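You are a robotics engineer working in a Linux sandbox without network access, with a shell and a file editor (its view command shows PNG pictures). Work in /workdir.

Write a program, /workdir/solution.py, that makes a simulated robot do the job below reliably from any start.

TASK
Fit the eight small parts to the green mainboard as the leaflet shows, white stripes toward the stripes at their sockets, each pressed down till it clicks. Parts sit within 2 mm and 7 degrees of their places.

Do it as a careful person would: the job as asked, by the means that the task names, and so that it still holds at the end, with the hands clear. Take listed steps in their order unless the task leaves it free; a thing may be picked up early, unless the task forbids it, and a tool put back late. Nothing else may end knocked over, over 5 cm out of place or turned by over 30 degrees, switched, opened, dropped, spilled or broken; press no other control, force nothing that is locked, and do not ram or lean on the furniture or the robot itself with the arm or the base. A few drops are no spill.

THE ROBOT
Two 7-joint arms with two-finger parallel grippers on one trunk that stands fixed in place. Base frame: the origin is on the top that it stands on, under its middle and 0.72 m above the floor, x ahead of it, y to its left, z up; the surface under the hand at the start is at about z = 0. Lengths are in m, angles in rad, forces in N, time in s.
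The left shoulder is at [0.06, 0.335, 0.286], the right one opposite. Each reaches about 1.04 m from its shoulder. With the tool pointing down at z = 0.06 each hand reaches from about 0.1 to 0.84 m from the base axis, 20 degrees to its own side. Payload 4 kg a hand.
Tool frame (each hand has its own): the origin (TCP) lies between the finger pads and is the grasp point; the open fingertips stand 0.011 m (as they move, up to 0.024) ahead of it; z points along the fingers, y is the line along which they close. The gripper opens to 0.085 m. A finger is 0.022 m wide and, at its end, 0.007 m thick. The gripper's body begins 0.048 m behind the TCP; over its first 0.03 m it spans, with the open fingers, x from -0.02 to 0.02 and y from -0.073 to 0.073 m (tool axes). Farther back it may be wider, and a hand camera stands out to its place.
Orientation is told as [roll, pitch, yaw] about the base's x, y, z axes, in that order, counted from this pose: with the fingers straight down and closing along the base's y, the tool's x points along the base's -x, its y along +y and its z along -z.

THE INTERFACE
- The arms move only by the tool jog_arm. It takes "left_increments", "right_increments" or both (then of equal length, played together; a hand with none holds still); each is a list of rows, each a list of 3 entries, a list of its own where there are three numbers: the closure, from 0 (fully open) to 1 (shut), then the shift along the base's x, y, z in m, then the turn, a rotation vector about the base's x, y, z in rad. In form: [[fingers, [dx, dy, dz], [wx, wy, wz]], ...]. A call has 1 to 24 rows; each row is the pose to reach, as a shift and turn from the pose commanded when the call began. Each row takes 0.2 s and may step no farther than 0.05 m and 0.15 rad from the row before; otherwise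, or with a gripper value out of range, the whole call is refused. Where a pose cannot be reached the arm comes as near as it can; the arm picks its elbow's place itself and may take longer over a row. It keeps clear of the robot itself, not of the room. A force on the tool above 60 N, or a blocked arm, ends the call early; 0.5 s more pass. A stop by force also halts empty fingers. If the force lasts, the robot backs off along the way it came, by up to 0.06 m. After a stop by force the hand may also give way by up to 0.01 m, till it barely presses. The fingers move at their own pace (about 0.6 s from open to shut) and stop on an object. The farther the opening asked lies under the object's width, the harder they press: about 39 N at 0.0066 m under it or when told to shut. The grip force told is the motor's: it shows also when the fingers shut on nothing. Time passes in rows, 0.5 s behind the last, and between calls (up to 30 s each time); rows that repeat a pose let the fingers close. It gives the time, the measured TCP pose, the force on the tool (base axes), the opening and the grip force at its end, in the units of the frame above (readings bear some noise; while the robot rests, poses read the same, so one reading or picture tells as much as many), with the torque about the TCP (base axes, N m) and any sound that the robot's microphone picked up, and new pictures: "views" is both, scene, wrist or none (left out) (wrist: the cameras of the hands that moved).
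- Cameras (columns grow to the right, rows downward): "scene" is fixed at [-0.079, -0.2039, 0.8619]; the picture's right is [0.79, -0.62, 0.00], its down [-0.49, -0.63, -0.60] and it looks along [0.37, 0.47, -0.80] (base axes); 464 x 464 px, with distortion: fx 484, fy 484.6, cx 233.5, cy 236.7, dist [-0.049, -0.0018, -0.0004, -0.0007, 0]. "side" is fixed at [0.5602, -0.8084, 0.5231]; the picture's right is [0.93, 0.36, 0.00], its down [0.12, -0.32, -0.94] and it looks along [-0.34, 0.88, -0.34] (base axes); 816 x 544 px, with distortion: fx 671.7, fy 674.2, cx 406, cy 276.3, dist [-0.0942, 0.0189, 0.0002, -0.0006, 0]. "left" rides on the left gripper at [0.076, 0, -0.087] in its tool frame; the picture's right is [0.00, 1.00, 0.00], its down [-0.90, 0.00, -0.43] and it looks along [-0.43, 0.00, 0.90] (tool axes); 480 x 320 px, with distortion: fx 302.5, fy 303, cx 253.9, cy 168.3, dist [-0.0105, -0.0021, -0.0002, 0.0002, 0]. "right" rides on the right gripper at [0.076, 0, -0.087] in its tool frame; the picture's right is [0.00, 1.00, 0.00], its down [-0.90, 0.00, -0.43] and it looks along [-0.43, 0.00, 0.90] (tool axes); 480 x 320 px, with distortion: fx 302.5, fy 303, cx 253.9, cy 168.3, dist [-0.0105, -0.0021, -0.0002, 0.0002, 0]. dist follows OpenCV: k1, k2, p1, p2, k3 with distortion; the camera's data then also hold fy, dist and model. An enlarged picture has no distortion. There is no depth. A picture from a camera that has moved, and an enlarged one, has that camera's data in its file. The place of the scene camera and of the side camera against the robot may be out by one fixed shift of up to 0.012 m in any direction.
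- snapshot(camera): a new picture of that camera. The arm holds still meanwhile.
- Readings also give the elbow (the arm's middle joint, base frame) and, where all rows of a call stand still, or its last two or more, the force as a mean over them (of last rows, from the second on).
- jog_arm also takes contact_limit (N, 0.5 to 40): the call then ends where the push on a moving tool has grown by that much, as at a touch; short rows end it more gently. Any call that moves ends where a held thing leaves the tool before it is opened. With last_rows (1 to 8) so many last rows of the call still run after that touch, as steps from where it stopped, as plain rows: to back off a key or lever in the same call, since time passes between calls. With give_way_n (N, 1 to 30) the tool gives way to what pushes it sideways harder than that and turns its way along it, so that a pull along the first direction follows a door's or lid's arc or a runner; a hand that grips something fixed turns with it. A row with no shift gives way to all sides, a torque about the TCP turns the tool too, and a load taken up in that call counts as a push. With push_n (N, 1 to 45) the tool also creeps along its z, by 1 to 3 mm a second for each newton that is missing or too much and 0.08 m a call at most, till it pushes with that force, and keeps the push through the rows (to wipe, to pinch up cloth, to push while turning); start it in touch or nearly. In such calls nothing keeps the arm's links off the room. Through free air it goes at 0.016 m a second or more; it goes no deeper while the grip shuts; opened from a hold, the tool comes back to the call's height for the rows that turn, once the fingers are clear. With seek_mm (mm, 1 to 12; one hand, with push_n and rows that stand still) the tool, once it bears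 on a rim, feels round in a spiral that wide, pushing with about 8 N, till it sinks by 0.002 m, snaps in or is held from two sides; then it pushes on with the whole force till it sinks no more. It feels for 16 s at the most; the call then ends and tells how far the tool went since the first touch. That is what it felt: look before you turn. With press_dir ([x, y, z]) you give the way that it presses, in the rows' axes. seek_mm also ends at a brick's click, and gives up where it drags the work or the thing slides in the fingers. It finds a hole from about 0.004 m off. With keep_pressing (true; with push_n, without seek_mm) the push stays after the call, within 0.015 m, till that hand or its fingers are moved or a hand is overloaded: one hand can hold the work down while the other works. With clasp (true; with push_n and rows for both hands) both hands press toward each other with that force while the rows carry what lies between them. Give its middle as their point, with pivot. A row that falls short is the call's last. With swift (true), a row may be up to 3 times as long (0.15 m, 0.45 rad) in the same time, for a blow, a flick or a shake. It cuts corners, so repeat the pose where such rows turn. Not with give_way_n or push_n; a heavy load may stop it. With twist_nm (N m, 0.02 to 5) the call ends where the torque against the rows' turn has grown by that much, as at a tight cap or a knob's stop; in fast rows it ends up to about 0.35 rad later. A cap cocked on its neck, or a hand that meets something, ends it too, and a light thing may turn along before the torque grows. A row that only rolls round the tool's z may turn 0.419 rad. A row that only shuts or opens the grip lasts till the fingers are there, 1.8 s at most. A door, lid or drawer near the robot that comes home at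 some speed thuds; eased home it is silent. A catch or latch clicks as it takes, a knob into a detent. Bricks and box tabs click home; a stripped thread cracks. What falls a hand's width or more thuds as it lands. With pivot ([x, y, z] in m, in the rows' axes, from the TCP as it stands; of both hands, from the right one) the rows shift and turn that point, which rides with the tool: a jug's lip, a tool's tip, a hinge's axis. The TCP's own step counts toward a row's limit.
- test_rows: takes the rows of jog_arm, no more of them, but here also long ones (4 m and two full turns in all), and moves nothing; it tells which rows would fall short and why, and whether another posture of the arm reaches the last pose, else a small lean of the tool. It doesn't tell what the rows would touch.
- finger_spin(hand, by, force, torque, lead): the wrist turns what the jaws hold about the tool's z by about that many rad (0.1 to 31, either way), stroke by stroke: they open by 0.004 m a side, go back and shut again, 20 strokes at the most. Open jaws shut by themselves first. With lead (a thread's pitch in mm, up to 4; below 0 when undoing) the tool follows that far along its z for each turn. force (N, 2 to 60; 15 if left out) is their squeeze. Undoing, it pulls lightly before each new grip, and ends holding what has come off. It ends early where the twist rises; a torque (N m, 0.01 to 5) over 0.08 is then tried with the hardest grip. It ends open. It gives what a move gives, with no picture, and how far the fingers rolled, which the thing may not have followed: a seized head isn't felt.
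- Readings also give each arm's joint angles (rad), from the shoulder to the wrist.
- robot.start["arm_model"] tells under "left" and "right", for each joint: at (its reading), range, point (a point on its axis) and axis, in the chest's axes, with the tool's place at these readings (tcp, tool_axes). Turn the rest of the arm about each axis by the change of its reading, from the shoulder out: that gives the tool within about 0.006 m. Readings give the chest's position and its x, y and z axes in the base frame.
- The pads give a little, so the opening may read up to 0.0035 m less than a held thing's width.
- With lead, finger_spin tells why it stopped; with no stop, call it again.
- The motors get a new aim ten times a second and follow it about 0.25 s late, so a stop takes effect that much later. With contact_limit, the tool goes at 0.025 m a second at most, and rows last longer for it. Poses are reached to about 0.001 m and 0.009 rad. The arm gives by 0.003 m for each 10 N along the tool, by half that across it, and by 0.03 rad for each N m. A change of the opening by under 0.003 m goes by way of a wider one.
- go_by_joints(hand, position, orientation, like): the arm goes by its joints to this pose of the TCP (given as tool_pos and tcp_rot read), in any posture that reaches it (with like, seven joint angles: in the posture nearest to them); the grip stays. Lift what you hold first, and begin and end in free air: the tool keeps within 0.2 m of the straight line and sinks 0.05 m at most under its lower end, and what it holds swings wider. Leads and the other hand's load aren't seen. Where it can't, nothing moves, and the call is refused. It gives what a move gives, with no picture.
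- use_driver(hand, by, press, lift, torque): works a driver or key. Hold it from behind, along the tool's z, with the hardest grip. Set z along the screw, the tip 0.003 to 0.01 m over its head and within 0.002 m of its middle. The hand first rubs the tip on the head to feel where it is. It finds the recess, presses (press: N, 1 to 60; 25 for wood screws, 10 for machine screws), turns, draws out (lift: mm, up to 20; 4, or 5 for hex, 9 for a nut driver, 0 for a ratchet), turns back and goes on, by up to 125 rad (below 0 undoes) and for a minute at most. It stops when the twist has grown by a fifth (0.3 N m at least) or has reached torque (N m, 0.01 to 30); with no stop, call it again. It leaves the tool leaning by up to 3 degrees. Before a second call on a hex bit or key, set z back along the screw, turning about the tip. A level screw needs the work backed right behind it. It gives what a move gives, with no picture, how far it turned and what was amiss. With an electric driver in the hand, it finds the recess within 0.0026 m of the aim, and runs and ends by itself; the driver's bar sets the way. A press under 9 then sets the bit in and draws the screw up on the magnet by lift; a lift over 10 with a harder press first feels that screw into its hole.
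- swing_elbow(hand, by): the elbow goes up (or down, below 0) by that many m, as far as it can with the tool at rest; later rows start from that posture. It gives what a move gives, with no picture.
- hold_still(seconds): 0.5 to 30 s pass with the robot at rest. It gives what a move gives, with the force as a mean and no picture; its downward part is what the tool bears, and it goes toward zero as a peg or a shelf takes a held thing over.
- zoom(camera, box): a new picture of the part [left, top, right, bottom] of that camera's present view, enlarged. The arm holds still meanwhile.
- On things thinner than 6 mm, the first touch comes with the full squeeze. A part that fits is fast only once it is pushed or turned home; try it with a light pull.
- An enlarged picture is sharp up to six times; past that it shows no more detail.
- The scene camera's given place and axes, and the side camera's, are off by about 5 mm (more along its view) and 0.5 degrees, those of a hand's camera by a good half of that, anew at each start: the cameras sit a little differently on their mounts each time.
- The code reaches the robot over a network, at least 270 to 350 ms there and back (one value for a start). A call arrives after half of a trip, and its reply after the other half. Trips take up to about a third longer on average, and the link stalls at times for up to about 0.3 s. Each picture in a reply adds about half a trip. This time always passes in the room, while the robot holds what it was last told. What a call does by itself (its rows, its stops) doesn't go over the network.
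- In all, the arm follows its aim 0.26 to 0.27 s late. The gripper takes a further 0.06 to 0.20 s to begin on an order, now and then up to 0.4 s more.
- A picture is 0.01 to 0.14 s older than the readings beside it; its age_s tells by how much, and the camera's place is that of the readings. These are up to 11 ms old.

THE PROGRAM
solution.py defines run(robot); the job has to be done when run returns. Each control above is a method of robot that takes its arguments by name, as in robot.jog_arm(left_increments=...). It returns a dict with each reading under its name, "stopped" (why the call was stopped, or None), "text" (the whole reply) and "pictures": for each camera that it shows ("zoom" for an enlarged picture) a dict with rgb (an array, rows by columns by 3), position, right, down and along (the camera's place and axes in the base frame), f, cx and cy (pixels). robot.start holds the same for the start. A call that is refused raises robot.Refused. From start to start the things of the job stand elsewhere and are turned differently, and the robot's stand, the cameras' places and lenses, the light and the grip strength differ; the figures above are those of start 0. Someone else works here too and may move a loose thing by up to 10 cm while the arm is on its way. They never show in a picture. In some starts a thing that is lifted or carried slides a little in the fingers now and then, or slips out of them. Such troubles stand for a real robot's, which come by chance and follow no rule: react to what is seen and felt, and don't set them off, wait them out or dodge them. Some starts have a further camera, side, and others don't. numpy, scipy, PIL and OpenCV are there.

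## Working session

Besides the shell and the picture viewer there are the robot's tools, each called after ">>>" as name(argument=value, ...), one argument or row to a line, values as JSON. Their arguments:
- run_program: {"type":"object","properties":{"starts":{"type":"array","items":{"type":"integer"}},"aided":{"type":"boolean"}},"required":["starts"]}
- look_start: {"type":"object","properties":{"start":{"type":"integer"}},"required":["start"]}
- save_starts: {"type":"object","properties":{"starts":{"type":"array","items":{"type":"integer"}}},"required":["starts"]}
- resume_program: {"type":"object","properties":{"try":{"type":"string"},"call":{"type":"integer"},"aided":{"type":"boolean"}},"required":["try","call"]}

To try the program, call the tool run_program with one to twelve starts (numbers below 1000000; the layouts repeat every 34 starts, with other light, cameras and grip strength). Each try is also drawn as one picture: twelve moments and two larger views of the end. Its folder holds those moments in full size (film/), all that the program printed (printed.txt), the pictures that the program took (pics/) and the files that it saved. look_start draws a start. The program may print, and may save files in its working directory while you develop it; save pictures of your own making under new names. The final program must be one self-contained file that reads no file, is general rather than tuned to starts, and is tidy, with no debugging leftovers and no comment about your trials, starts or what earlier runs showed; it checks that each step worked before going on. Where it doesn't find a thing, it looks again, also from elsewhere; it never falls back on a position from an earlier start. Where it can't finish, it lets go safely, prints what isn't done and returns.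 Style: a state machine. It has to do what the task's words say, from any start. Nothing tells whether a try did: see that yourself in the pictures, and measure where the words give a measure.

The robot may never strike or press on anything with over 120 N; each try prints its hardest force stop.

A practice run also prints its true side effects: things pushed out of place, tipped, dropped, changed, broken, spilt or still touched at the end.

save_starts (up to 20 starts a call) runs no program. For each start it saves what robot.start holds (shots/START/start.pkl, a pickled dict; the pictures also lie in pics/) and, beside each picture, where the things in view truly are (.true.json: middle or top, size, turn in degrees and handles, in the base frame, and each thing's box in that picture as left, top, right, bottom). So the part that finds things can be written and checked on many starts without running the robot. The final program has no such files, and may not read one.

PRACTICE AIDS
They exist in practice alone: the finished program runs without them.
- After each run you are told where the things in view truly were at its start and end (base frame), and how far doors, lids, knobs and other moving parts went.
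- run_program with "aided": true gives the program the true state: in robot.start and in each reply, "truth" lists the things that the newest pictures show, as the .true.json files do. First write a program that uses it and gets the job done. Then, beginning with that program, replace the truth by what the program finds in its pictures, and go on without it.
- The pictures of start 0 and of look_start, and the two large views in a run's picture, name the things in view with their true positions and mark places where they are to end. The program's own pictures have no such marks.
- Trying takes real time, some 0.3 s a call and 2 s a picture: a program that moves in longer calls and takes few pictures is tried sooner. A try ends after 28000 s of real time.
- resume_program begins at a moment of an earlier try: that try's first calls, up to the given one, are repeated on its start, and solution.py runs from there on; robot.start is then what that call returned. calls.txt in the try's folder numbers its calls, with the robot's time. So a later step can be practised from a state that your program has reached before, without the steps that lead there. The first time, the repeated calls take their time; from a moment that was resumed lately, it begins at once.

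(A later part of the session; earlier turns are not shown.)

```bash
cd /workdir && cat src/a_head.py src/b_shape.py src/c_models.py
```

```text
"""Fits the eight small parts to the mainboard in the leaflet's order.

Vision: the board and the parts are box models whose colours and edges are matched to the
hand cameras' pictures; each hand camera is calibrated on the board. Motion: grasps, postures
and paths are chosen with an arm model and a clearance model. The job is the state machine Job.
Poses are 4 x 4 matrices in the base frame; the box models are written in mm.
"""
import contextlib
import dataclasses
import enum
import functools
import itertools
import math

import cv2
import numpy as np
from scipy.optimize import least_squares
from scipy.sparse.csgraph import dijkstra
from scipy.spatial import ConvexHull
from scipy.spatial.transform import Rotation

MM = 0.001
X, Y, Z = np.eye(3)
HANDS = ("left", "right")


def other_hand(hand):
    return {"left": "right", "right": "left"}.get(hand)


def turn(vector):
    return cv2.Rodrigues(np.asarray(vector, float))[0]


def turn_vector(matrix):
    return Rotation.from_matrix(matrix[:3, :3]).as_rotvec()


def pose(position=(0, 0, 0), rotation=None):
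    out = np.eye(4)
    out[:3, 3] = position
    if rotation is not None:
        out[:3, :3] = rotation
    return out


def inverse(frame):
    return pose(-frame[:3, :3].T @ frame[:3, 3], frame[:3, :3].T)


def apply(frame, points):
    return np.asarray(points) @ frame[:3, :3].T + frame[:3, 3]


def shifted(frame, shift):
    return pose(frame[:3, 3] + shift, frame[:3, :3])


def level(frame):
    """The frame laid flat on the table."""
    return pose(frame[:3, 3] * (1, 1, 0), turn(math.atan2(frame[1, 0], frame[0, 0]) * Z))


def nudged(frame, step, pivot):
    """The frame shifted by step[:3] and turned by step[3:] about the pivot."""
    rotation = turn(step[3:])
    return pose(pivot + step[:3] + rotation @ (frame[:3, 3] - pivot), rotation @ frame[:3, :3])


def apart(first, second):
    """Distance and angle between two poses."""
    cosine = (np.trace(first[:3, :3].T @ second[:3, :3]) - 1) / 2
    return np.linalg.norm(first[:3, 3] - second[:3, 3]), math.acos(np.clip(cosine, -1, 1))


def alike(first, second, distance, angle):
    """Whether two poses differ by less than a distance and an angle."""
    return bool(np.all(np.less(apart(first, second), (distance, angle))))


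def unit(vectors):
    return vectors / np.maximum(np.linalg.norm(vectors, axis=-1, keepdims=True), 1e-12)


# ---------------------------------------------------------------- box models

COLOURS = {
    "table": (165, 150, 122), "white": (215, 213, 210), "black": (32, 32, 32),
    "blue": (38, 80, 150), "navy": (40, 52, 115), "red": (150, 32, 28),
    "orange": (205, 105, 38), "green": (60, 150, 68), "yellow": (205, 172, 35),
    "grey": (88, 90, 94), "brass": (125, 95, 35), "metal": (165, 165, 168),
    "pcb": (28, 90, 48), "ivory": (185, 180, 160), "print": (110, 150, 110), "hand": (40, 40, 40),
}
MATERIAL = {name: index for index, name in enumerate(COLOURS)}


def box(material, x, y, width, depth, foot, top, fillet=0.0):
    return (MATERIAL[material], x - width / 2, y - depth / 2, foot,
            x + width / 2, y + depth / 2, top, fillet)


def decal(material, x, y, width, depth, height):
    return box(material, x, y, width, depth, height - 0.02, height + 0.06)


class Shape:
    """Axis-parallel boxes with a material each, and sample points along their edges."""

    def __init__(self, boxes, pitch=1.2):
        table = np.array(boxes, float)
        self.material = table[:, 0].astype(int)
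        self.low, self.high, self.fillet = table[:, 1:4] * MM, table[:, 4:7] * MM, table[:, 7] * MM
        self.bounds = np.array([self.low.min(0), self.high.max(0)])
        self.centre = self.bounds.mean(0)
        self.size = self.bounds[1] - self.bounds[0]
        self.radius = np.linalg.norm(self.size) / 2
        self.corners = np.array([corner for low, high in zip(self.low, self.high)
                                 for corner in itertools.product(*zip(low, high))])
        rows = []
        for index, size in enumerate(self.high - self.low):
            ends = [(0.5,) if length < 0.15 * MM else (0, 1) for length in size]
            for axis in range(3):
                count = int(size[axis] / (pitch * MM) + 0.3)
                ends_here = ends[:axis] + [(np.arange(count) + 0.5) / max(count, 1)] + ends[axis + 1:]
                rows += [(index, axis) + share for share in itertools.product(*ends_here)]
        rows = np.reshape(rows, (-1, 5))
        self.owner, self.share = rows[:, 0].astype(int), rows[:, 2:]
        self.tangent = np.eye(3)[rows[:, 1].astype(int)]
        self.outward = (2 * self.share - 1) * (1 - self.tangent)
        self.points = self.low[self.owner] + self.share * (self.high - self.low)[self.owner]

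    def cast(self, origin, rays):
        """Range, box and face axis of what each ray meets first; the range is inf at a miss."""
        with np.errstate(divide="ignore", invalid="ignore"):
            slope = (1 / rays).astype(np.float32)
            low, high = (self.low - origin).astype(np.float32), (self.high - origin).astype(np.float32)
            entries, leave = [], np.inf
            for axis in range(3):
                first, second = slope[:, axis, None] * low[:, axis], slope[:, axis, None] * high[:, axis]
                entries.append(np.minimum(first, second))
                leave = np.minimum(leave, np.maximum(first, second))
            enter = np.maximum(np.maximum(entries[0], entries[1]), entries[2])
            enter = np.where((enter <= leave) & (enter > 0), enter, np.inf)
        rows, hit = np.arange(len(rays)), enter.argmin(1)
        return enter[rows, hit], hit, np.argmax([entry[rows, hit] for entry in entries], axis=0)


def cast_scene(bodies, origin, rays):
    """Range, material, face axis and body of the first hit among (shape, pose) bodies."""
    count = len(rays)
    reach, material = np.full(count, np.inf), np.zeros(count, int)
    face, body = np.zeros(count, int), np.full(count, -1)
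    for index, (shape, frame) in enumerate(bodies):
        start, local = apply(inverse(frame), origin), rays @ frame[:3, :3]
        middle = shape.centre - start
        near = np.flatnonzero(middle @ middle - (local @ middle) ** 2 < shape.radius ** 2)
        if len(near):
            distance, hit, axis = shape.cast(start, local[near])
            first = distance < reach[near]
            near = near[first]
            reach[near], material[near] = distance[first], shape.material[hit[first]]
            face[near], body[near] = axis[first], index
    return reach, material, face, body


# ---------------------------------------------------------------- the things of the job


class Kind:
    """A type of part. Its origin is under its pins, z is up and the stripe lies toward -y."""

    def __init__(self, name, colour, plug, boxes, symmetric=False):
        self.name, self.colour, self.plug, self.symmetric = name, colour, plug * MM, symmetric
        self.plain = colour in ("grey", "black")    # a colour that many other things have too
        self.shape = Shape(boxes)
        self.rough = Shape([row for row in boxes if max(row[4] - row[1], row[5] - row[2]) > 1], 2.0)
        volume = np.prod(self.shape.high - self.shape.low, axis=1)
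        self.middle = volume @ (self.shape.high + self.shape.low) / (2 * volume.sum())
        self.rests = self.stable_rests()

    def stable_rests(self):
        """The poses in which it can rest on the table over the origin, the usual one first."""
        planes = ConvexHull(self.shape.corners).equations
        heights = -(planes[:, :3] @ self.middle + planes[:, 3])
        downs = []
        for plane, height in zip(planes, heights):
            foot = self.middle + height * plane[:3]
            fresh = all(plane[:3] @ other < 0.98 for other in downs)
            if fresh and np.max(planes[:, :3] @ foot + planes[:, 3]) < 1e-6:
                downs.append(plane[:3])
        downs.sort(key=lambda down: down @ (Y if self.symmetric else Z))
        rests = []
        for down in downs:
            rotation = Rotation.align_vectors([-Z], [down])[0].as_matrix()
            position = -rotation @ self.shape.centre
            position[2] = -(self.shape.corners @ rotation[2]).min()
            rests.append(pose(position, rotation))
        return rests


def module(pcb, sink, width, depth, row, pins, fins, sink_y, sink_width, sink_depth, top):
    boxes = [box(pcb, 0, 0, width, depth, 8.5, 10.1),
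             decal("white", 0, 1.8 - depth / 2, width - 1.9, 2.65, 10.1),
             box(sink, 0, sink_y, sink_width, sink_depth, 10.1, 12.1)]
    boxes += [box(sink, x, sink_y, 1.0, sink_depth, 12.1, top)
              for x in np.linspace(-0.5, 0.5, fins) * (sink_width - 1)]
    for x in (-row, row):
        boxes.append(box("black", x, 0, 2.54, 2.54 * pins, 6, 8.5))
        boxes += [box("brass", x, y, 0.7, 0.7, 0, 6) for y in (np.arange(pins) - (pins - 1) / 2) * 2.54]
    return boxes


def connector(colour, width, poles):
    boxes = [box(colour, 0, 0, width, 13, 7, 21, 0.5), box(colour, 0, 0.3, width - 2.5, 8.4, 0, 7),
             decal("white", 0, -4.5, width - 2.3, 2.65, 21)]
    return boxes + [box("black", x, -6.5, 3, 0.1, 11, 14.8)
                    for x in (np.arange(poles) - (poles - 1) / 2) * width / poles]


DRIVER = Kind("driver module", "blue", 6, module("navy", "blue", 15.3, 22, 6.35, 8, 5, 1.6, 14, 14, 23.1))
PROCESSOR = Kind("processor module", "red", 6, module("red", "red", 21, 42, 8.9, 15, 7, -1, 18.9, 18.4, 20.1)
                 + [box("metal", 0, 17.9, 8.2, 5.7, 10.1, 13.2, 0.9)])
RELAY = Kind("relay", "grey", 8, [
    box("grey", 0, 0, 24, 26, 8, 33, 1.2), decal("white", 0, -10, 19.2, 2.65, 33),
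    box("brass", -7.5, 6, 0.8, 6.3, 0, 8), box("brass", -7.5, -7, 0.8, 6.3, 0, 8),
    box("brass", 7.5, -7, 0.8, 6.3, 0, 8), box("brass", 5, 8, 6.3, 0.8, 0, 8)])
FUSE = Kind("flat fuse", "yellow", 6.5, [
    box("yellow", 0, 0, 19, 5, 16.5, 19, 0.5), box("yellow", 0, 0, 18.35, 4, 6.5, 16.5, 0.5),
    box("metal", -4.7, 0, 4.9, 0.7, 0, 6.5), box("metal", 4.7, 0, 4.9, 0.7, 0, 6.5)], symmetric=True)
MOTOR = Kind("motor connector", "green", 7, connector("green", 20.3, 4))
POWER = Kind("power connector", "orange", 7, connector("orange", 15.2, 2))
HOLDER = Kind("fuse holder", "black", 0, [box("black", 0, 0, 34, 28, 0, 13, 1.0)])
KINDS = (DRIVER, PROCESSOR, RELAY, FUSE, MOTOR, POWER)

# The sockets in the leaflet's order: part, colour, x, y, width, depth, top (board frame, mm).
SOCKETS = (
    (DRIVER, "ivory", -56, 26, 18.8, 23.9, 25.5), (DRIVER, "ivory", -18, 26, 18.8, 23.9, 25.5),
    (DRIVER, "ivory", 20, 26, 18.8, 23.9, 25.5), (PROCESSOR, "ivory", -54, -23, 23.7, 43, 25.5),
    (RELAY, "ivory", 60, 25, 26.9, 29, 27.5), (FUSE, "ivory", -17, -28, 22.8, 8.9, 26.5),
    (MOTOR, "green", 22, -30, 23.9, 13.9, 26.5), (POWER, "orange", 60, -30, 18.9, 13.9, 26.5))
PCB_TOP = 18.0

# The capacitors and the plate's bolts: x, y, top.
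STUDS = [(x, 44, 25) for x in (-38, 0, 38)] + [(x, y, 10) for x in (-95, 95) for y in (-55.5, 55.5)]


def board_boxes():
    boxes = [box("pcb", 0, 0, 169.9, 109.9, PCB_TOP - 1.6, PCB_TOP)]
    for kind, colour, x, y, width, depth, top in SOCKETS:
        boxes.append(box(colour, x, y, width, depth, PCB_TOP, top))
        if not kind.symmetric:
            boxes.append(decal("white", x, y - depth / 2 - 2.52, width - 1.65, 2.7, PCB_TOP))
    chips = ((-20, -8, 9, 7), (6, -10, 5, 4), (30, -9, 10, 6), (52, -10, 4, 6), (70, -10, 6, 4))
    return boxes + [box("black", *chip, PCB_TOP, PCB_TOP + 1.2) for chip in chips]


BOARD, ROUGH_BOARD = Shape(board_boxes(), 1.5), Shape(board_boxes(), 5.0)
BASE_PLATE = Shape([box("metal", 0, 0, 204, 128, 0, 6)], 100)

# The leaflet's sheet with its larger pictures, and how the sheet leans on its foot edge.
LEAFLET = Shape([box("white", 0, 148.5, 420, 297, -1, 0), decal("pcb", 150, 65, 88, 56, 0),
                 decal("pcb", 48, 66, 66, 34, 0), decal("pcb", -153, 201, 66, 36, 0),
                 decal("print", -108, 56, 188, 92, 0), decal("print", 90, 172, 150, 62, 0)], 8.0)
LEAN = pose(rotation=turn(math.radians(63) * X))
```

```bash
cd /workdir && cat src/i_rig.py; cat dev/hook.py; cat dev/exp_drop.py
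```

```text
# ---------------------------------------------------------------- the robot

GIVE = 0.00025      # m for each N on the tool


class Setback(Exception):
    """A step did not work."""


class NoRoute(Setback):
    """No free way leads to a posture."""


class Refusal(Setback):
    """The robot would not make a move."""


def finger_shape(opening):
    """The fingers as the hand's camera sees them; they leave the edges of a held part free."""
    pad, tip = opening / 2 / MM, tip_reach(opening) / MM
    boxes = []
    for side in (-1, 1):
        boxes += [box("hand", 0, side * (pad + 4.5), 22, 7, tip - 40, tip - 0.5),
                  box("hand", 0, side * (pad + 10), 18, 9, tip - 40, tip - 3),
                  box("hand", 0, side * (pad + 22), 36, 42, -70, tip - 34)]
    return Shape(boxes, 100)


class Rig:
    """The robot's controls and cameras in terms of poses."""

    def __init__(self, robot):
        self.robot, self.reading = robot, robot.start
        self.aim = {hand: self.tool(hand) for hand in HANDS}
        self.closure = dict.fromkeys(HANDS, 0.0)
        self.clicked = False
        self.pictures = dict(robot.start["pictures"])
        self.fixed_cameras = [name for name in ("scene", "side") if name in self.pictures]
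        self.mount = dict.fromkeys(HANDS, NOMINAL_MOUNT)
        self.mount.update({name: told_camera(self.pictures[name]) for name in self.fixed_cameras})

    def tool(self, hand):
        rotation = Rotation.from_euler("xyz", self.reading[f"{hand}_tcp_rot"]).as_matrix()
        return pose(self.reading[f"{hand}_tool_pos"], rotation @ TOOL_DOWN)

    def joints(self, hand):
        return np.array(self.reading[f"{hand}_joint angles"], float)

    def opening(self, hand):
        return float(np.clip(self.reading[f"{hand}_gripper_width"], 0, FULL_OPENING))

    def force(self, hand):
        return np.array(self.reading[f"{hand}_wrist_force"], float)

    def command(self, control, hand, target, /, **arguments):
        """Makes a call that moves a hand to the target; returns why it stopped early, or None."""
        try:
            self.reading = control(**arguments)
        except self.robot.Refused as refusal:
            raise Refusal(f"a move was refused: {refusal}") from refusal
        stopped = self.reading["stopped"]
        self.clicked |= any(word in str(self.reading.get("heard")) for word in ("snap", "click"))
        distance, angle = apart(self.tool(hand), target)
        self.aim[hand] = self.tool(hand) if stopped or distance > 0.006 or angle > 0.06 else target
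        return stopped

    def jog(self, hand, waypoints, pace=0.02, **options):
        """Moves along straight lines through the poses, by at most `pace` a row."""
        origin = last = self.aim[hand]
        rows = []
        for target in waypoints:
            step = np.r_[target[:3, 3] - last[:3, 3], turn_vector(target @ inverse(last))]
            count = math.ceil(max(np.linalg.norm(step[:3]) / pace, np.linalg.norm(step[3:]) / 0.1, 1))
            count = min(count, 24 // len(waypoints))
            for share in np.arange(1, count + 1) / count:
                frame = nudged(last, share * step, last[:3, 3])
                rows.append([self.closure[hand], (frame[:3, 3] - origin[:3, 3]).tolist(),
                             turn_vector(frame @ inverse(origin)).tolist()])
            last = target
        return self.command(self.robot.jog_arm, hand, last, **{f"{hand}_increments": rows}, **options)

    def set_opening(self, hand, opening):
        self.closure[hand] = float(np.clip(1 - opening / FULL_OPENING, 0, 1))
        self.jog(hand, [self.aim[hand]] * 3)

    def settle(self, hand, target, tolerance):
        """Corrects what is left between the measured pose and the target."""
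        for gain in (0.8, 0.6, 0.5):
            tool = self.tool(hand)
            distance, angle = apart(tool, target)
            if distance < tolerance and angle < 0.02:
                return
            step = gain * np.r_[target[:3, 3] - tool[:3, 3], turn_vector(target @ inverse(tool))]
            if self.jog(hand, [nudged(self.aim[hand], step, self.aim[hand][:3, 3])], contact_limit=6):
                return

    def press_down(self, hand, force, **seek):
        """Presses down, feeling for a hole if told to, and takes the push off again."""
        self.clicked = False
        self.jog(hand, [self.aim[hand]] * (3 if seek else 10), push_n=force, press_dir=[0, 0, -1], **seek)
        if not self.reading["stopped"]:
            self.aim[hand] = shifted(self.tool(hand), -GIVE * self.force(hand))
            self.jog(hand, [self.tool(hand)])

    def go_to(self, hand, joints, halvings=2):
        """Goes by the joints to a posture; a step that is refused is made in smaller ones."""
        tool = forward(hand, joints)[2]
        angles = Rotation.from_matrix(tool[:3, :3] @ TOOL_DOWN).as_euler("xyz")
        try:
            stopped = self.command(self.robot.go_by_joints, hand, tool, hand=hand, position=tool[:3, 3].tolist(),
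                                   orientation=angles.tolist(), like=joints.tolist())
        except Refusal:
            if halvings:
                self.go_to(hand, (self.joints(hand) + joints) / 2, halvings - 1)
                return self.go_to(hand, joints, halvings - 1)
            stopped = self.jog(hand, [tool])
            if not alike(self.tool(hand), tool, 0.01, 0.08):
                raise
        if stopped:
            raise Setback(f"a move was stopped: {stopped}")

    def follow(self, hand, path):
        """Goes through the postures, in steps that keep the tool near its line."""
        for goal in path:
            start = self.joints(hand)
            count = math.ceil(max(swing(start, goal) / 1.1, abs(goal[6] - start[6]) / 2.8, 1))
            for joints in np.linspace(start, goal, count + 1)[1:]:
                self.go_to(hand, joints)

    def view(self, camera, picture=None):
        """A picture of the camera as it stands now; by default its last whole one."""
        picture = picture or self.pictures[camera]
        if camera not in HANDS:
            return View(picture, self.mount[camera])
        tool = self.tool(camera)
        return View(picture, tool @ self.mount[camera], [(finger_shape(self.opening(camera)), tool)])

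    def snapshot(self, camera):
        self.pictures[camera] = self.robot.snapshot(camera=camera)["pictures"][camera]
        return self.view(camera)

    def zoom(self, camera, point, radius):
        """An enlarged picture that shows at least this radius about a point."""
        whole = self.view(camera)
        share = np.clip(2 * radius / whole.pixel_size(point) / whole.size.min(), 1 / 6, 1)
        half = share * whole.size / 2
        centre = np.clip(whole.project(point), half, whole.size - half)
        frame = np.rint(np.r_[centre - half, centre + half]).astype(int).tolist()
        return self.view(camera, self.robot.zoom(camera=camera, box=frame)["pictures"]["zoom"])




# ======== development hooks (not part of the final program)
import pickle as _pickle, time as _time, traceback as _tb
np.set_printoptions(precision=4, suppress=True, linewidth=200)
_LOG = []
def _fmt(F):
    return f"{(F[:3,3]*1000).round(1)} yaw {math.degrees(math.atan2(F[1,0],F[0,0])):.1f} tilt {math.degrees(math.acos(np.clip(F[2,2],-1,1))):.1f}"
def _keep(tag, view, **kw):
    _LOG.append(dict(tag=tag, pic=view.pic, frame=view.frame, hand=view.hand, **kw)); return len(_LOG)-1
_vi = View.__init__
def _view_init(self, picture, frame=None, cover=()):
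    _vi(self, picture, frame, cover); self.pic = picture; self.hand = [(s.low[0,1], f) for s, f in cover]
View.__init__ = _view_init
def _wrap(name, show):
    f = globals()[name]
    def w(*a, **k):
        t = _time.process_time(); r = f(*a, **k); print(f"    {name} [{_time.process_time()-t:.1f}s]", show(r, *a, **k)); return r
    globals()[name] = w
_wrap('locate_part', lambda r, v, kind, place, grounds, o, strayed, hints=(): f"#{_keep('part', v, kind=kind.name, place=place, grounds=grounds, fit=r[0])} {kind.name} at {(place*1000).round()} {grounds} -> c {(apply(r[0], kind.shape.centre)*1000).round(1) if r[0] is not None else None} {_fmt(r[0])[-24:] if r[0] is not None else ''} a {r[1]:.2f}")
_wrap('locate_held', lambda r, v, kind, tool, held, o: f"#{_keep('held', v, kind=kind.name, tool=tool, prior=held, fit=tool@r[0])} d {((apply(r[0],kind.shape.centre)-apply(held,kind.shape.centre))*1000).round(2)} rot {(turn_vector(r[0]@inverse(held))).round(3)} a {r[1]:.2f} | c {(apply(tool@r[0],kind.shape.centre)*1000).round(1)} {_fmt(tool@r[0])[-22:]} prior c {(apply(tool@held,kind.shape.centre)*1000).round(1)}")
_wrap('refit_board', lambda r, v, *a: f"#{_keep('board', v, fit=r[0])} {_fmt(r[0])} a {r[1]:.2f}")
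_wrap('locate_board', lambda r, v: f"{_fmt(r[0]) if r[0] is not None else None} a {r[1]:.2f}")
_wrap('locate_leaflet', lambda r, vs, b: f"{(apply(r[0], LEAFLET.centre)*1000).round() if r[0] is not None else None} {_fmt(r[0]) if r[0] is not None else None} a {r[1]:.2f}")
_wrap('spots', lambda r, v, b, bodies, sc: f"#{_keep('spots', v, board=b, leaflet=sc[0][1])} {len(r)}")
_wrap('calibrate_mount', lambda r, s, b: f"mount {((inverse(NOMINAL_MOUNT)@r[0])[:3,3]*1000).round(1)} {(turn_vector(inverse(NOMINAL_MOUNT)@r[0])*1000).round(1)} board {_fmt(r[1])} scatter {r[2].round(1)}")
def _plan(m, *a):
    if m is None: return None
    ti = lambda F: round(math.degrees(math.acos(np.clip(-(F@m.grip.tool)[2,2],-1,1))))
    return f"{m.part.kind.name} {m.hand} socket {m.socket} cost {m.cost:.1f} {m.grip.family} tilt {ti(m.part.frame)}/{ti(m.goal)} tip {(apply(m.grip.tool, tip_reach(m.grip.width)*Z)*1000).round(1)} goal {_fmt(m.goal)}"
_wrap('plan_transfer', _plan)
_cmd = Rig.command
def _command(self, control, hand, target, /, **k):
    try: s = _cmd(self, control, hand, target, **k)
    except Refusal as e:
        print('      REFUSED', hand, self.joints(hand).round(3).tolist(), np.round(k.get('like', 0), 3).tolist(), self.joints(other_hand(hand)).round(3).tolist(), e); raise
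    r = self.reading; self.calls = getattr(self, 'calls', 0) + 1
    o = {a: b for a, b in k.items() if a in ('contact_limit', 'push_n', 'seek_mm')}
    err = (self.tool(hand)[:3,3]-target[:3,3])*1000
    if s or 'push_n' in k or r.get('heard') or np.linalg.norm(err) > 2.5 or _VERBOSE or ('like' in k and np.abs(self.joints(hand)-k['like']).max() > 0.15):
        print(f"      t{r['clock']} {'joints' if 'like' in k else 'jog'} {o} err {err.round(1)} rot {apart(self.tool(hand),target)[1]:.3f} F {r[hand+'_wrist_force']} w {r[hand+'_gripper_width']} {r.get('heard') or ''} {r.get(f'the {hand} tool went since the first touch') or ''} {(s or '')[:90]}", (self.joints(hand)-k['like']).round(2) if 'like' in k else '')
    return s
Rig.command = _command
_VERBOSE = _TRUTH = False
def _state(name):
    f = getattr(Job, name)
    def w(self):
        print(f"{name.upper()} t{self.rig.reading['clock']} cpu{_time.process_time():.0f}"); return f(self)
    setattr(Job, name, w)
for _s in State:
    if _s is not State.DONE: _state(_s.name.lower())
_is = Job.is_seated
def _is_seated(self, socket):
    global fit_edges
    f = fit_edges
    def w(views, shape, frame, *a, **k):
        r = f(views, shape, frame, *a, **k); D = inverse(frame)@r[0]
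        print(f"    seated? #{_keep('seated', views[0], kind=SOCKETS[socket][0].name, fit=r[0], seat=frame)} {(D[:3,3]*1000).round(1)} {turn_vector(D).round(3)} a {r[1]:.2f}"); return r
    fit_edges = w
    try: return _is(self, socket)
    finally: fit_edges = f
Job.is_seated = _is_seated
class _Spy:
    def __init__(self, robot): self._r = robot
    def __getattr__(self, n): return getattr(self._r, n)
    def zoom(self, **k):
        r = self._r.zoom(**k)
        T = [t for t in r.get('truth') or [] if any(w in t['name'] for w in ('module', 'relay', 'fuse', 'connector'))]
        p = r['pictures']['zoom']; ray = np.array(p['along'])+np.array(p['right'])*(240-p['cx'])/p['f']+np.array(p['down'])*(160-p['cy'])/p['f']
        if k['camera'] in HANDS and _TRUTH:
            q = self._r.hold_still(seconds=0.5) if not T else r
            T = [t for t in q.get('truth') or [] if any(w in t['name'] for w in ('module', 'relay', 'fuse', 'connector'))]
            T.sort(key=lambda t: -unit(np.array(t['centre'])-p['position'])@ray)
            if T: print('      truth', [(t['name'][:9], t['centre'], t['yaw'], t['tilt']) for t in T[:1]])
        return r
def run(robot):
    job = Job(_Spy(robot))
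    try: job.run()
    except Exception: print(_tb.format_exc())
    _pickle.dump(dict(log=_LOG, board=job.bench.board, mount=job.rig.mount, leaflet=job.bench.leaflet), open('log.pkl', 'wb'))
import builtins as _b
_full = None
def print(*a):
    global _full
    _full = _full or open('full.txt', 'w')
    s = ' '.join(map(str, a)); _full.write(s + '\n'); _full.flush()
    if s.startswith(('EXP', 'Traceback', 'All ', 'Not ', 'The ')) or s[:3].isupper() and ': ' in s[:13]: _b.print(s[:2000 if s[0] == 'T' else 110])


# ======== practice only: lets parts fall on the way
_carry = Job.carry; _insert = Job.insert
_dropped = set(); _rng = None; _late = False; _MIX = (0.3, 0.35)
def _let_go(self, why):
    r, h, move = self.rig, self.hand, self.move
    print(f"EXP drop {move.part.kind.name} {why} at {(r.tool(h)[:3,3]*1000).round()} over board {self.bench.beside_board(r.tool(h)[:3,3]) < 0}")
    r.set_opening(h, move.grip.width + 0.004); r.set_opening(h, 0)
    raise Setback("induced drop")
def _insert_drop(self):
    global _late
    if not _late: return _insert(self)
    _late = False; r, h = self.rig, self.hand
    r.jog(h, [shifted(r.aim[h], (_rng.normal(0, .002), _rng.normal(0, .002), _rng.uniform(0.008, 0.02)))])
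    r.set_opening(h, self.move.grip.width + 0.004); r.jog(h, [stand_off(r.aim[h])]); _let_go(self, 'hover')
def _carry_drop(self):
    global _rng, _late
    rig, hand, move = self.rig, self.hand, self.move
    _rng = _rng or np.random.default_rng(int(abs(self.bench.board[0, 3]) * 1e7) + _SALT)
    key = len(self.bench.seated)
    if key in _dropped or move.socket is None: return _carry(self)
    _dropped.add(key)
    if _rng.random() > _P[move.part.kind.name[:3]]: return _carry(self)
    u = _rng.random()
    if u < _MIX[0]:
        _late = True; return _carry(self)
    share = _rng.uniform(0.85, 1) if u < sum(_MIX) else _rng.uniform(0.0, 1)
    follow = Rig.follow
    def part_way(r, h, path):
        nodes = [r.joints(h)] + list(path); x = share * (len(nodes) - 1); n = min(int(x), len(nodes) - 2)
        follow(r, h, nodes[1:n + 1] + [nodes[n] + (x - n) * (nodes[n + 1] - nodes[n])])
        _let_go(self, f'share {share:.2f}')
    Rig.follow = part_way
    try: return _carry(self)
    finally: Rig.follow = follow
Job.carry = _carry_drop; Job.insert = _insert_drop
```

```bash
cd /workdir && cat src/h_plan.py
```

```text
# ---------------------------------------------------------------- grips

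PAD_HALF, PAD_CORNER = 11 * MM, 2 * MM
CELL = 0.7 * MM
MOST_TILT = math.radians(62)
ROOMY, TIGHT = 9 * MM, 4 * MM   # how much wider than the part the fingers open
RISE = 0.012                    # a part first goes straight up by this much


@dataclasses.dataclass
class Grip:
    tool: np.ndarray    # the tool's pose in the part's frame
    width: float
    spare: float = TIGHT
    flaw: float = 0.0
    family: tuple = ()  # grips of one family differ only in where the pads lie


@functools.cache
def side_view(kind, axis):
    """Cells that the part covers when seen along an axis, and its extent along that axis in each."""
    shape, plane = kind.shape, [other for other in range(3) if other != axis]
    lines = [np.arange(low + CELL / 2, high, CELL) for low, high in shape.bounds[:, plane].T]
    cells = np.stack(np.meshgrid(*lines), -1).reshape(-1, 1, 2)
    inside = np.all((cells >= shape.low[:, plane]) & (cells <= shape.high[:, plane]), axis=2)
    covered = inside.any(1)
    points = np.zeros((covered.sum(), 3))
    points[:, plane] = cells[covered, 0]
    return (points, np.where(inside, shape.low[:, axis], np.inf).min(1)[covered],
            np.where(inside, shape.high[:, axis], -np.inf).max(1)[covered])


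def grips_for(kind, frame):
    """The ways to pinch a part that lies at this pose, with the fingertips clear of what it lies on."""
    return grips_at(kind, tuple(frame[2, :3].round(3)), round(-(kind.shape.corners @ frame[2, :3]).min(), 4))


@functools.lru_cache(maxsize=40)
def grips_at(kind, up, height):
    """The grips for a part whose origin is at this height, with `up` told in the part's frame."""
    up, grips = np.array(up), []
    for axis, degrees in itertools.product(range(3), range(0, 360, 10)):
        closing = np.eye(3)[axis]
        ahead = turn(math.radians(degrees) * closing) @ (X if axis == 2 else -Z)
        if abs(up[axis]) > 0.6 or -up @ ahead < math.cos(MOST_TILT):
            continue
        side = np.cross(closing, ahead)
        points, low, high = side_view(kind, axis)
        depth, across = points @ ahead, points @ side
        for offset in np.median(across) + np.array([0, -3, 3, -5, 5, -6, 6, -7, 7, -8, 8, -10, 10]) * MM:
            corner = height + offset * up @ side - (PAD_HALF - PAD_CORNER) * abs(up @ side)
            deepest = PAD_CORNER + (corner - PAD_CORNER - 0.9 * MM) / -(up @ ahead)
            for tip in np.unique(np.minimum(deepest, depth.min() + np.array([6, 8.5, 11, 14, 17, 21]) * MM)):
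                outside = np.hypot(np.maximum(np.abs(across - offset) - PAD_HALF + PAD_CORNER, 0),
                                   np.maximum(depth - tip + PAD_CORNER, 0)) - PAD_CORNER
                near = outside < 1.2 * MM
                if not near.any():
                    continue
                first, last = low[near].min(), high[near].max()
                held = (outside < 0) & (low < first + 0.4 * MM) & (high > last - 0.4 * MM)
                area = held.sum() * (CELL / MM) ** 2
                if area < 7:
                    continue
                lever = abs(across[held].mean() - offset) + np.linalg.norm(points[held, :2].mean(0))
                widest = near & (low < first + 0.1 * MM)
                overhang = abs(across[widest].mean() - offset) - (PAD_HALF - 2.8 * MM)
                flaw = (-0.6 * math.log(min(area / 130, 1)) + (0.03 * lever + 0.5 * max(overhang, 0)) / MM
                        + (0, 0.1, 1)[axis])
                origin = (tip - tip_reach(last - first)) * ahead + offset * side + (first + last) / 2 * closing
                grips += [Grip(pose(origin, np.column_stack([flip * side, flip * closing, ahead])),
                               round(last - first, 4), ROOMY, flaw, (axis, degrees, flip)) for flip in (1, -1)]
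    return grips


def presses_for(kind, frame):
    """The ways to set the shut fingertips on top of a part that lies at this pose."""
    balls, grips = hand_balls(0.0), []
    spot = apply(frame, kind.middle) * (1, 1, 0) + apply(frame, kind.shape.corners)[:, 2].max() * Z
    leans = [(0, 0), (0.3, 0), (-0.3, 0)] + [(0, pitch) for pitch in (0.3, 0.5, -0.3, -0.4, -0.55, -0.7)]
    for degrees, lean, offset in itertools.product(range(0, 360, 15), leans, (0 * X, X, -X, Y, -Y)):
        heading = turn(math.radians(degrees) * Z)
        rotation = heading @ TOOL_DOWN @ turn((*lean, 0))
        undersides = balls[:, :3] @ rotation.T - balls[:, 3:] * Z
        foot = undersides[undersides[:, 2] < undersides[:, 2].min() + 1e-6].mean(0)
        tool = pose(spot + 0.004 * heading @ offset - foot, rotation)
        grips.append(Grip(inverse(frame) @ tool, 0.0, MM, 0.6 * offset.any(), (degrees, lean)))
    return grips


def stand_off(tool):
    """Where the hand waits before and after it grips or releases at this tool pose."""
    return shifted(tool, (RISE + 0.025) * Z - 0.04 * tool[:3, 2])


# ---------------------------------------------------------------- the bench


@dataclasses.dataclass(eq=False)
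class Part:
    kind: Kind
    frame: np.ndarray
    agreement: float = 0.0

    @property
    def centre(self):
        return apply(self.frame, self.kind.shape.centre)


class Bench:
    """What is known to stand where."""

    def __init__(self):
        self.board = self.leaflet = None
        self.loose, self.seated, self.parking = [], set(), {}

    def seat(self, socket):
        kind, _, x, y, _, _, top = SOCKETS[socket]
        return self.board @ pose((x * MM, y * MM, top * MM - kind.plug))

    def seats(self, socket):
        seat = self.seat(socket)
        return [seat, seat @ pose(rotation=HALF_TURN)] if SOCKETS[socket][0].symmetric else [seat]

    def fitted_bodies(self, without=None):
        return [(SOCKETS[socket][0].rough, self.seat(socket)) for socket in self.seated - {without}]

    def bodies(self):
        """The board and the parts in it, as a camera sees them."""
        return [(BOARD, self.board), (BASE_PLATE, self.board)] + self.fitted_bodies()

    def beside_board(self, place):
        """How far a place lies outside the plate that carries the board."""
        return np.max(np.abs(apply(inverse(self.board), place)[..., :2]) - BASE_PLATE.size[:2] / 2, axis=-1)

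    def grounds(self, place):
        """The heights at which a part seen at this place may rest."""
        outside = self.beside_board(place)
        if outside < -0.009:
            return [PCB_TOP * MM, 0.026]
        return [0.0] if outside > 0.009 else [0.0, BASE_PLATE.bounds[1, 2]]

    def standing_blocks(self):
        """The tall things that stand still. The work space ends a fixed way from the board."""
        blocks = list(ROBOT_BLOCKS)
        if self.board is not None:
            blocks += [block(self.board, *limits) for limits in BEYOND_WORK_SPACE]
        if self.leaflet is not None:
            blocks.append(block(self.leaflet, (-0.21, 0, -0.17), (0.21, 0.297, 0), 0.008))
        return blocks

    def tall_blocks(self, hand):
        """What the whole arm has to mind while the other one is parked."""
        return self.standing_blocks() + arm_blocks(other_hand(hand), self.parking[other_hand(hand)])

    def low_blocks(self, without=None):
        """What only the hand comes near: the board, its fittings and the parts."""
        play = np.array([0.6, 0.6, 0]) * MM
        blocks = [block(self.board, (-0.103, -0.065, 0), (0.103, 0.065, 0.0065)),
                  block(self.board, (-0.086, -0.056, 0), (0.086, 0.056, PCB_TOP * MM + 0.0012))]
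        blocks += [block(self.board @ pose((x * MM, y * MM, 0)), (-0.003, -0.003, 0), (0.003, 0.003, top * MM), 2 * MM)
                   for x, y, top in STUDS]
        for socket, (kind, _, x, y, width, depth, top) in enumerate(SOCKETS):
            half = np.array([width, depth, 0]) / 2 * MM + play
            blocks.append(block(self.board @ pose((x * MM, y * MM, 0)), -half, half + top * MM * Z))
            if socket in self.seated:
                blocks.append(block(self.seat(socket), *(kind.shape.bounds + [-play, play])))
        return blocks + self.part_blocks(without)

    def part_blocks(self, without):
        return [block(part.frame, *part.kind.shape.bounds, 1.5 * MM) for part in self.loose if part is not without]


# ---------------------------------------------------------------- postures and routes

CLUTTER = block(pose(), (-3, -3, -1), (3, 3, 0.035))


def clearance(hand, joints, balls, tall, low=()):
    """Least distance from the arm, the hand and its load to the obstacles and to the arm itself."""
    elbow, wrist, tool = forward(hand, joints)
    centres = carried(tool, balls)
    return np.minimum.reduce([gap(*arm_balls(hand, elbow, wrist), tall), gap(centres, balls[:, 3], tall + list(low)),
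                              own_gap(hand, elbow, centres, balls[:, 3])])


def arm_costs(hand, tools, tall):
    """Cost and final joints (move, posture) of straight moves given by their poses (move, pose)."""
    joints, balls = postures(hand, tools), hand_balls(0.03)
    room = joint_room(joints).min(1)
    leap = np.abs(np.diff(joints, axis=1)).max(axis=(1, 3), initial=0)
    cost = np.full(room.shape, np.inf)
    move, posture = np.nonzero((room > 0.07) & (leap < 0.7))
    if len(move):
        chosen = joints[move, :, posture]
        elbow, wrist, tool = forward(hand, chosen)
        space = np.minimum(gap(*arm_balls(hand, elbow, wrist), tall),
                           own_gap(hand, elbow, carried(tool, balls), balls[:, 3])).min(1)
        straight_wrist = np.abs(chosen[..., 5]).min(1)
        cost[move, posture] = np.where(space > 0.004, 0.4 * np.abs(SWIVELS[posture])
                                       + 4 * np.maximum(0.3 - room[move, posture], 0)
                                       + 4 * np.maximum(0.3 - straight_wrist, 0)
                                       + 20 * np.maximum(0.04 - space, 0), np.inf)
    return cost, joints[:, -1]


def swing(first, second):
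    """How far apart two postures are; the roll of the hand counts little."""
    return np.linalg.norm((first - second) * (1, 1, 0.8, 0.8, 0.5, 0.6, 0.25), axis=-1)


def parking_posture(hand, blocks, board, joints):
    """A posture with the hand held high on its own side, as far from the board as there is room."""
    side = np.sign(SHOULDER[hand][1])
    options = np.array([np.array([side * heading, lean, 0, bend, 0, 1.7, 0]) * SENSE[hand]
                        for heading in np.arange(0, 1.9, 0.15) for lean in (0, -0.25) for bend in (1.0, 1.3)])
    options[:, 6] = np.clip(joints[6], -2.6, 2.6)
    space = clearance(hand, options, hand_balls(FULL_OPENING), blocks)
    away = np.linalg.norm(forward(hand, options)[2][:, :3, 3] - board[:3, 3], axis=1)
    return options[np.argmax(10 * np.minimum(space, 0.07) + away)]


def route(hand, start, goal, balls, tall, low):
    """Postures that lead from start to goal with room to spare, or None (a lazy road map)."""
    low = low + [CLUTTER]
    random = np.random.default_rng(0)
    ends = np.array([start, goal])
    end_space = clearance(hand, ends, balls, tall, low)

    def free(first, second):
        path = np.linspace(first, second, int(np.abs(second - first).max() / 0.04) + 3)
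        from_ends = np.abs(path[:, None] - ends).max(-1)
        margin = np.minimum((end_space - 0.003 + 0.04 * from_ends).min(1), 0.015)
        return np.all(clearance(hand, path, balls, tall, low) > margin)

    if free(start, goal):
        return [goal]
    for spread in (0.25, 0.5, 0.9):
        shares = np.clip(random.uniform(-0.3, 1.3, (500, 1)), 0, 1)
        nodes = start + shares * (goal - start) + random.normal(0, spread, (500, 7)) * random.uniform(0.3, 1, (500, 1))
        nodes = nodes[(joint_room(nodes) > 0.1) & (clearance(hand, nodes, balls, tall, low) > 0.02)]
        nodes = np.vstack([ends, nodes[:200]])
        lengths, checked = swing(nodes[:, None], nodes) + 0.25, set()
        while len(checked) < 700:
            before = dijkstra(lengths, indices=1, return_predecessors=True)[1]
            if before[0] < 0:
                break
            chain = [0]
            while chain[-1] != 1:
                chain.append(before[chain[-1]])
            for edge in zip(chain, chain[1:]):
                if edge not in checked:
                    checked.add(edge)
                    if not free(*nodes[list(edge)]):
                        lengths[edge] = lengths[edge[::-1]] = 0
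                        break
            else:
                return list(nodes[chain[1:]])
    return None


def sight_is_clear(eyes, targets, blocks):
    """Whether the lines from the eyes to the targets pass the blocks."""
    eyes, targets = np.broadcast_arrays(eyes, targets)
    return gap(np.moveaxis(np.linspace(eyes, targets, 60), 0, -2), 0, blocks) > 0.004


def viewpoints(hand, target, distances, tall):
    """Costs and postures from which the hand's camera looks at a target."""
    tools = []
    for distance, yaw, pitch, roll in itertools.product(distances, np.radians(np.arange(0, 360, 30)),
                                                        (0, 0.35, -0.3, 0.7), (0, -0.35, 0.35)):
        rotation = turn(yaw * Z) @ TOOL_DOWN @ turn(pitch * Y) @ turn(roll * X)
        tools.append(pose(target - rotation @ apply(NOMINAL_MOUNT, distance * unit(Z - 0.1 * Y)), rotation))
    tools, balls = np.array(tools), hand_balls(FULL_OPENING)
    eyes = (tools @ NOMINAL_MOUNT)[:, :3, 3]
    steepness = unit(eyes - target)[:, 2]
    usable = (gap(carried(tools, balls), balls[:, 3], tall + [CLUTTER]) > 0.025) & (steepness > 0.7)
    usable &= sight_is_clear(eyes, target + 0.005 * Z, tall)
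    if not usable.any():
        return np.zeros(0), np.zeros((0, 7))
    cost, joints = arm_costs(hand, tools[usable, None], tall)
    cost += 3 * (1 - steepness[usable, None])
    return cost[np.isfinite(cost)], joints[np.isfinite(cost)]


# ---------------------------------------------------------------- plans for moving a part

STAGING_COST, OTHER_HAND_COST, DEAD_END = 2.0, 0.7, 20.0
EASY, HARD = 5.5, 11.0  # the costs above which setting a part down, or sliding it, is considered
SLIDES = (0.04, 0.022, 0.01)


@dataclasses.dataclass
class Transfer:
    cost: float
    part: Part
    hand: str
    grip: Grip
    goal: np.ndarray    # where the part is to go
    socket: int         # None if it is only to be set down
    joints: np.ndarray  # the posture at the first stand-off


def cheapest(transfers):
    return min(filter(None, transfers), key=lambda transfer: transfer.cost, default=None)


def pad_costs(grips, frame, blocks, spare=None):
    """How badly each grip suits a part at this pose, as far as the hand alone goes."""
    tools = frame @ np.reshape([grip.tool for grip in grips], (-1, 4, 4))
    openings = np.reshape([(grip.width, spare or grip.spare) for grip in grips], (-1, 2))
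    tilt = np.arccos(np.clip(-tools[:, 2, 2], -1, 1))
    cost = np.full(len(grips), np.inf)
    for opening in np.unique(openings[tilt < MOST_TILT], axis=0):
        rows, balls = np.flatnonzero((openings == opening).all(1) & (tilt < MOST_TILT)), hand_balls(*opening)
        centres = carried(tools[rows], balls)
        space = gap(centres, balls[:, 3], blocks[1:])
        over_table = (centres[..., 2] - balls[:, 3]).min(1)
        cost[rows] = np.where((space > 0) & (over_table > 0.3 * MM),
                              0.25 * np.maximum(3 - space / MM, 0) + 0.8 * tilt[rows], np.inf)
    return cost


def visit_costs(hand, kind, grips, frame, tall, low, spare=None):
    """Cost and stand-off joints (grip, posture) of going to a part's pose and away again."""
    tools = frame @ np.array([grip.tool for grip in grips])
    away = np.array([stand_off(tool)[:3, 3] - tool[:3, 3] - RISE * Z for tool in tools])
    shifts = np.stack([0 * away, 0 * away + RISE / 2 * Z] + [RISE * Z + share * away for share in (0, 0.2, 0.5, 1)], 1)
    line = poses(tools[:, None, :3, 3] + shifts, tools[:, None, :3, :3])
    cost, joints = arm_costs(hand, line[:, [0, -1]], tall)
    load = load_balls(kind, frame)
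    for row in np.flatnonzero(np.isfinite(cost).any(1)):
        balls = hand_balls(grips[row].width, spare or grips[row].spare)
        space = gap(carried(line[row], balls), balls[:, 3], tall + low).min()
        if grips[row].width:
            space = min(space, gap(load[:, :3] + shifts[row, 2:, None], load[:, 3], low).min() + 3 * MM)
        cost[row] += 0 if space > 0 else np.inf
    return cost, joints


class Handling:
    """The ways to take one part from a pose, with the arms as they stand."""

    def __init__(self, bench, part, frame, arms, shunned=(), holds=grips_for):
        self.bench, self.part, self.frame, self.arms, self.shunned = bench, part, frame, arms, shunned
        self.low, self.neighbours = bench.low_blocks(without=part), bench.part_blocks(without=part)
        self.blocks = bench.standing_blocks() + self.low
        grips = holds(part.kind, frame)
        grips = [grip if np.isfinite(cost) else dataclasses.replace(grip, spare=TIGHT, flaw=grip.flaw + 1)
                 for grip, cost in zip(grips, pad_costs(grips, frame, self.blocks))]
        costs = pad_costs(grips, frame, self.blocks)
        self.grips = [grip for grip, cost in zip(grips, costs) if np.isfinite(cost)]
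        self.costs = costs[np.isfinite(costs)] + [grip.flaw for grip in self.grips]
        self.picks = {}

    def pick_costs(self, hand, rows):
        fresh = [row for row in rows if (hand, row) not in self.picks]
        if fresh:
            cost, joints = visit_costs(hand, self.part.kind, [self.grips[row] for row in fresh], self.frame,
                                       self.bench.tall_blocks(hand), self.low)
            eyes = np.array([stand_off(self.frame @ self.grips[row].tool) @ NOMINAL_MOUNT[:, 3] for row in fresh])
            blind = ~sight_is_clear(eyes[:, :3], apply(self.frame, self.part.kind.shape.centre), self.neighbours)
            self.picks.update(zip([(hand, row) for row in fresh], zip(cost + 1.5 * blind[:, None], joints)))
        return map(np.array, zip(*[self.picks[hand, row] for row in rows]))

    def to(self, goal, socket=None, limit=np.inf, via=()):
        """The best transfer straight to a goal, by way of the poses `via`, that costs less than the limit, or None."""
        costs = self.costs + 1.3 * np.max([pad_costs(self.grips, frame, self.blocks, TIGHT)
                                           for frame in (*via, goal)], axis=0)
        families = {self.grips[row].family: row for row in np.argsort(-costs) if costs[row] < limit}
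        rows, best = np.array(list(families.values()), int), None
        for hand, (joints, surcharge) in self.arms.items() if len(rows) else ():
            pick, pick_joints = self.pick_costs(hand, rows)
            pick = pick + 0.1 * swing(pick_joints, joints) + costs[rows, None] + surcharge
            pick += [[1.5 * self.shunned.count((hand, self.grips[row].family))] for row in rows]
            hopeful = np.flatnonzero(pick.min(1) < limit)
            if not len(hopeful):
                continue
            grips, pick, pick_joints = [self.grips[row] for row in rows[hopeful]], pick[hopeful], pick_joints[hopeful]
            put, put_joints = visit_costs(hand, self.part.kind, grips, goal,
                                          self.bench.tall_blocks(hand), self.low, TIGHT)
            total = pick + (put[:, None] + 0.2 * swing(pick_joints[:, :, None], put_joints[:, None])).min(2)
            row, posture = np.unravel_index(total.argmin(), total.shape)
            if total[row, posture] < limit:
                limit = total[row, posture]
                best = Transfer(limit, self.part, hand, grips[row], goal, socket, pick_joints[row, posture])
        return best

    def fitting(self, sockets, limit):
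        """The best transfer straight into one of the sockets, or None."""
        best = None
        for socket in sockets:
            for seat in self.bench.seats(socket):
                best = self.to(seat, socket, best.cost if best else limit) or best
        return best

    def next_step(self, sockets, limit):
        """The best transfer into a socket or, failing that, into a better rest on the same spot."""
        kind, stages = self.part.kind, stages_left(self.part.kind, self.frame)
        if not stages:
            return self.fitting(sockets[:1], limit)
        place, best = apply(self.frame, kind.shape.centre) * (1, 1, 0), None
        for rest in rests_at(self.bench, kind, place, range(stages)):
            best = self.to(leaning(kind, rest, self.frame), limit=best.cost if best else limit) or best
        return best

    def staging(self, sockets):
        """The best transfer to a place on the table from which the part is easier to fit, or None."""
        kind, stages, best = self.part.kind, stages_left(self.part.kind, self.frame), None
        for choice in (range(stages), [stages]):
            for place in free_places(self.bench, self.part):
                for rest in rests_at(self.bench, kind, place, choice):
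                    extra = STAGING_COST + 2 * STAGING_COST * stages_left(kind, rest)
                    limit = (best.cost if best else 3 * DEAD_END) - extra
                    first = self.to(leaning(kind, rest, self.frame), limit=limit - 0.5)
                    if first is not None:
                        second = Handling(self.bench, self.part, rest, self.arms).next_step(sockets, limit - first.cost)
                        first.cost += extra + (second.cost if second else DEAD_END)
                        best = cheapest([best, first])
                if best and best.cost < HARD - 1 + 2 * STAGING_COST * stages:
                    return best
        return best


def stages_left(kind, frame):
    """How often a part that lies so is set down before it is fitted: the stripe must first be on top."""
    if kind.symmetric:
        return 0 if abs(frame[2, 1]) > 0.8 or frame[2, 2] > 0.8 else 1
    return 0 if frame[2, 2] > 0.8 else 1 if frame[2, 2] > -0.6 else 2


def rests_at(bench, kind, place, stages):
    """The poses in which a part may be set down at a place, with so many stages left."""
    rests = [rest for rest in kind.rests if stages_left(kind, rest) in stages
             and (abs(rest[2, 1]) > 0.8 or not kind.symmetric)]
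    return [pose(place, bench.board[:3, :3] @ turn(yaw * Z)) @ rest
            for rest in rests for yaw in np.radians(np.arange(0, 360, 45))]


def leaning(kind, rest, frame):
    """A resting pose tipped toward the way the part lies at `frame`, but only so far that it falls back."""
    up = rest[:3, :3] @ frame[2, :3]
    toward, corners, middle = unit(up * (1, 1, 0)), apply(rest, kind.shape.corners), apply(rest, kind.middle)
    feet = corners[corners[:, 2] < 0.2 * MM]
    heel = feet[np.argmin(feet @ toward)]
    angle = min(0.55 * math.atan2((middle - heel) @ toward, middle[2]), math.acos(np.clip(up[2], -1, 1)))
    tipped = nudged(rest, np.r_[0, 0, 0, angle * np.cross(toward, Z)], heel)
    return shifted(tipped, -apply(tipped, kind.shape.corners)[:, 2].min() * Z)


def handiness(bench, part, places):
    """How well each place suits a part: roomy and at an easy reach. Less than 0 where it is cramped."""
    room = gap(places[:, None], 0, bench.low_blocks(without=part))
    tall_room = gap(places[:, None], 0, bench.standing_blocks()[1:])
    span = np.min([np.abs(np.linalg.norm((places - shoulder)[:, :2], axis=1) - 0.45)
                   for shoulder in SHOULDER.values()], axis=0)
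    cramped = (room < part.kind.shape.radius + 0.015) | (tall_room < 0.06)
    return 2 * np.minimum(room, 0.06) + np.minimum(tall_room, 0.16) - 0.5 * span + 0.5 - cramped


def free_places(bench, part):
    """Roomy places on the table near the board, the handiest first."""
    grid = np.stack(np.meshgrid(np.arange(-0.25, 0.26, 0.025), np.arange(-0.15, 0.16, 0.025), [0.02]), -1)
    places = apply(bench.board, grid.reshape(-1, 3))
    merit = handiness(bench, part, places) - 0.1 * np.linalg.norm(places - part.centre, axis=1)
    chosen = []
    for row in np.argsort(-merit):
        if merit[row] > 0 and all(np.linalg.norm(places[row] - other) > 0.09 for other in chosen):
            chosen.append(places[row])
    return [place * (1, 1, 0) for place in chosen[:5]]


def sliding(bench, part, arms):
    """The best way to draw a part with the fingertips toward a handier place, or None."""
    handling = Handling(bench, part, part.frame, arms, holds=presses_for)
    load = load_balls(part.kind, part.frame)
    shifts = np.concatenate([about(2, np.radians(np.arange(0, 360, 15))) @ (length * X) for length in SLIDES])
    room = gap(load[:, :3] + np.linspace(0 * shifts, shifts, 9)[:, :, None], load[:, 3], handling.blocks[1:])
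    merit = (handiness(bench, part, part.centre + shifts) + 3 * np.minimum(room[-1], 0.03)
             + 2 * np.minimum(bench.beside_board(part.centre + shifts), 0) + 2 * np.linalg.norm(shifts, axis=1))
    rows = [row for row in np.argsort(-merit) if room[:, row].min() > min(room[0, row] - MM, 0.004)]
    for row in rows[:25]:
        *via, goal = [shifted(part.frame, share * shifts[row]) for share in (0.25, 0.5, 0.75, 1)]
        transfer = handling.to(goal, via=via)
        if transfer:
            return transfer
    return None


def resting_place(bench, hand, part, grip, joints):
    """A free pose on the table for a part that is held with this grip, and the posture over it."""
    kind, tall, low, options = part.kind, bench.tall_blocks(hand), bench.low_blocks(), []
    hanging = pose(rotation=TOOL_DOWN) @ inverse(grip.tool)
    rests = [rest for place in free_places(bench, part) for rest in rests_at(bench, kind, place, range(3))]
    for rest, tipped in itertools.product(rests, (False, True)):
        goal = shifted(leaning(kind, rest, hanging) if tipped else rest, 1.5 * MM * Z)
        extra = pad_costs([grip], goal, tall + low)[0] + tipped + 4 * stages_left(kind, rest)
        if np.isfinite(extra):
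            cost, postures_there = visit_costs(hand, kind, [grip], goal, tall, low)
            cost = cost[0] + extra + 0.3 * swing(postures_there[0], joints)
            options.append((cost.min(), shifted(goal, -1.5 * MM * Z), postures_there[0, cost.argmin()]))
    cost, goal, posture = min(options, key=lambda option: option[0], default=(np.inf, None, None))
    return (goal, posture) if np.isfinite(cost) else None


def plan_transfer(bench, parts, sockets, arms, shunned):
    """The next transfer: into a socket if that is easy enough, else to a better place first."""
    handlings = [Handling(bench, part, part.frame, arms, shunned) for part in parts]
    best = None
    for handling in handlings:
        if not stages_left(handling.part.kind, handling.frame):
            best = handling.fitting(sockets, best.cost if best else np.inf) or best
    if best is None or best.cost > EASY:
        best = cheapest([best] + [handling.staging(sockets) for handling in handlings])
    if best is None or best.part.kind is FUSE and best.cost + len(shunned) > HARD:
        best = cheapest(sliding(bench, part, arms) for part in parts) or best
    return best
```

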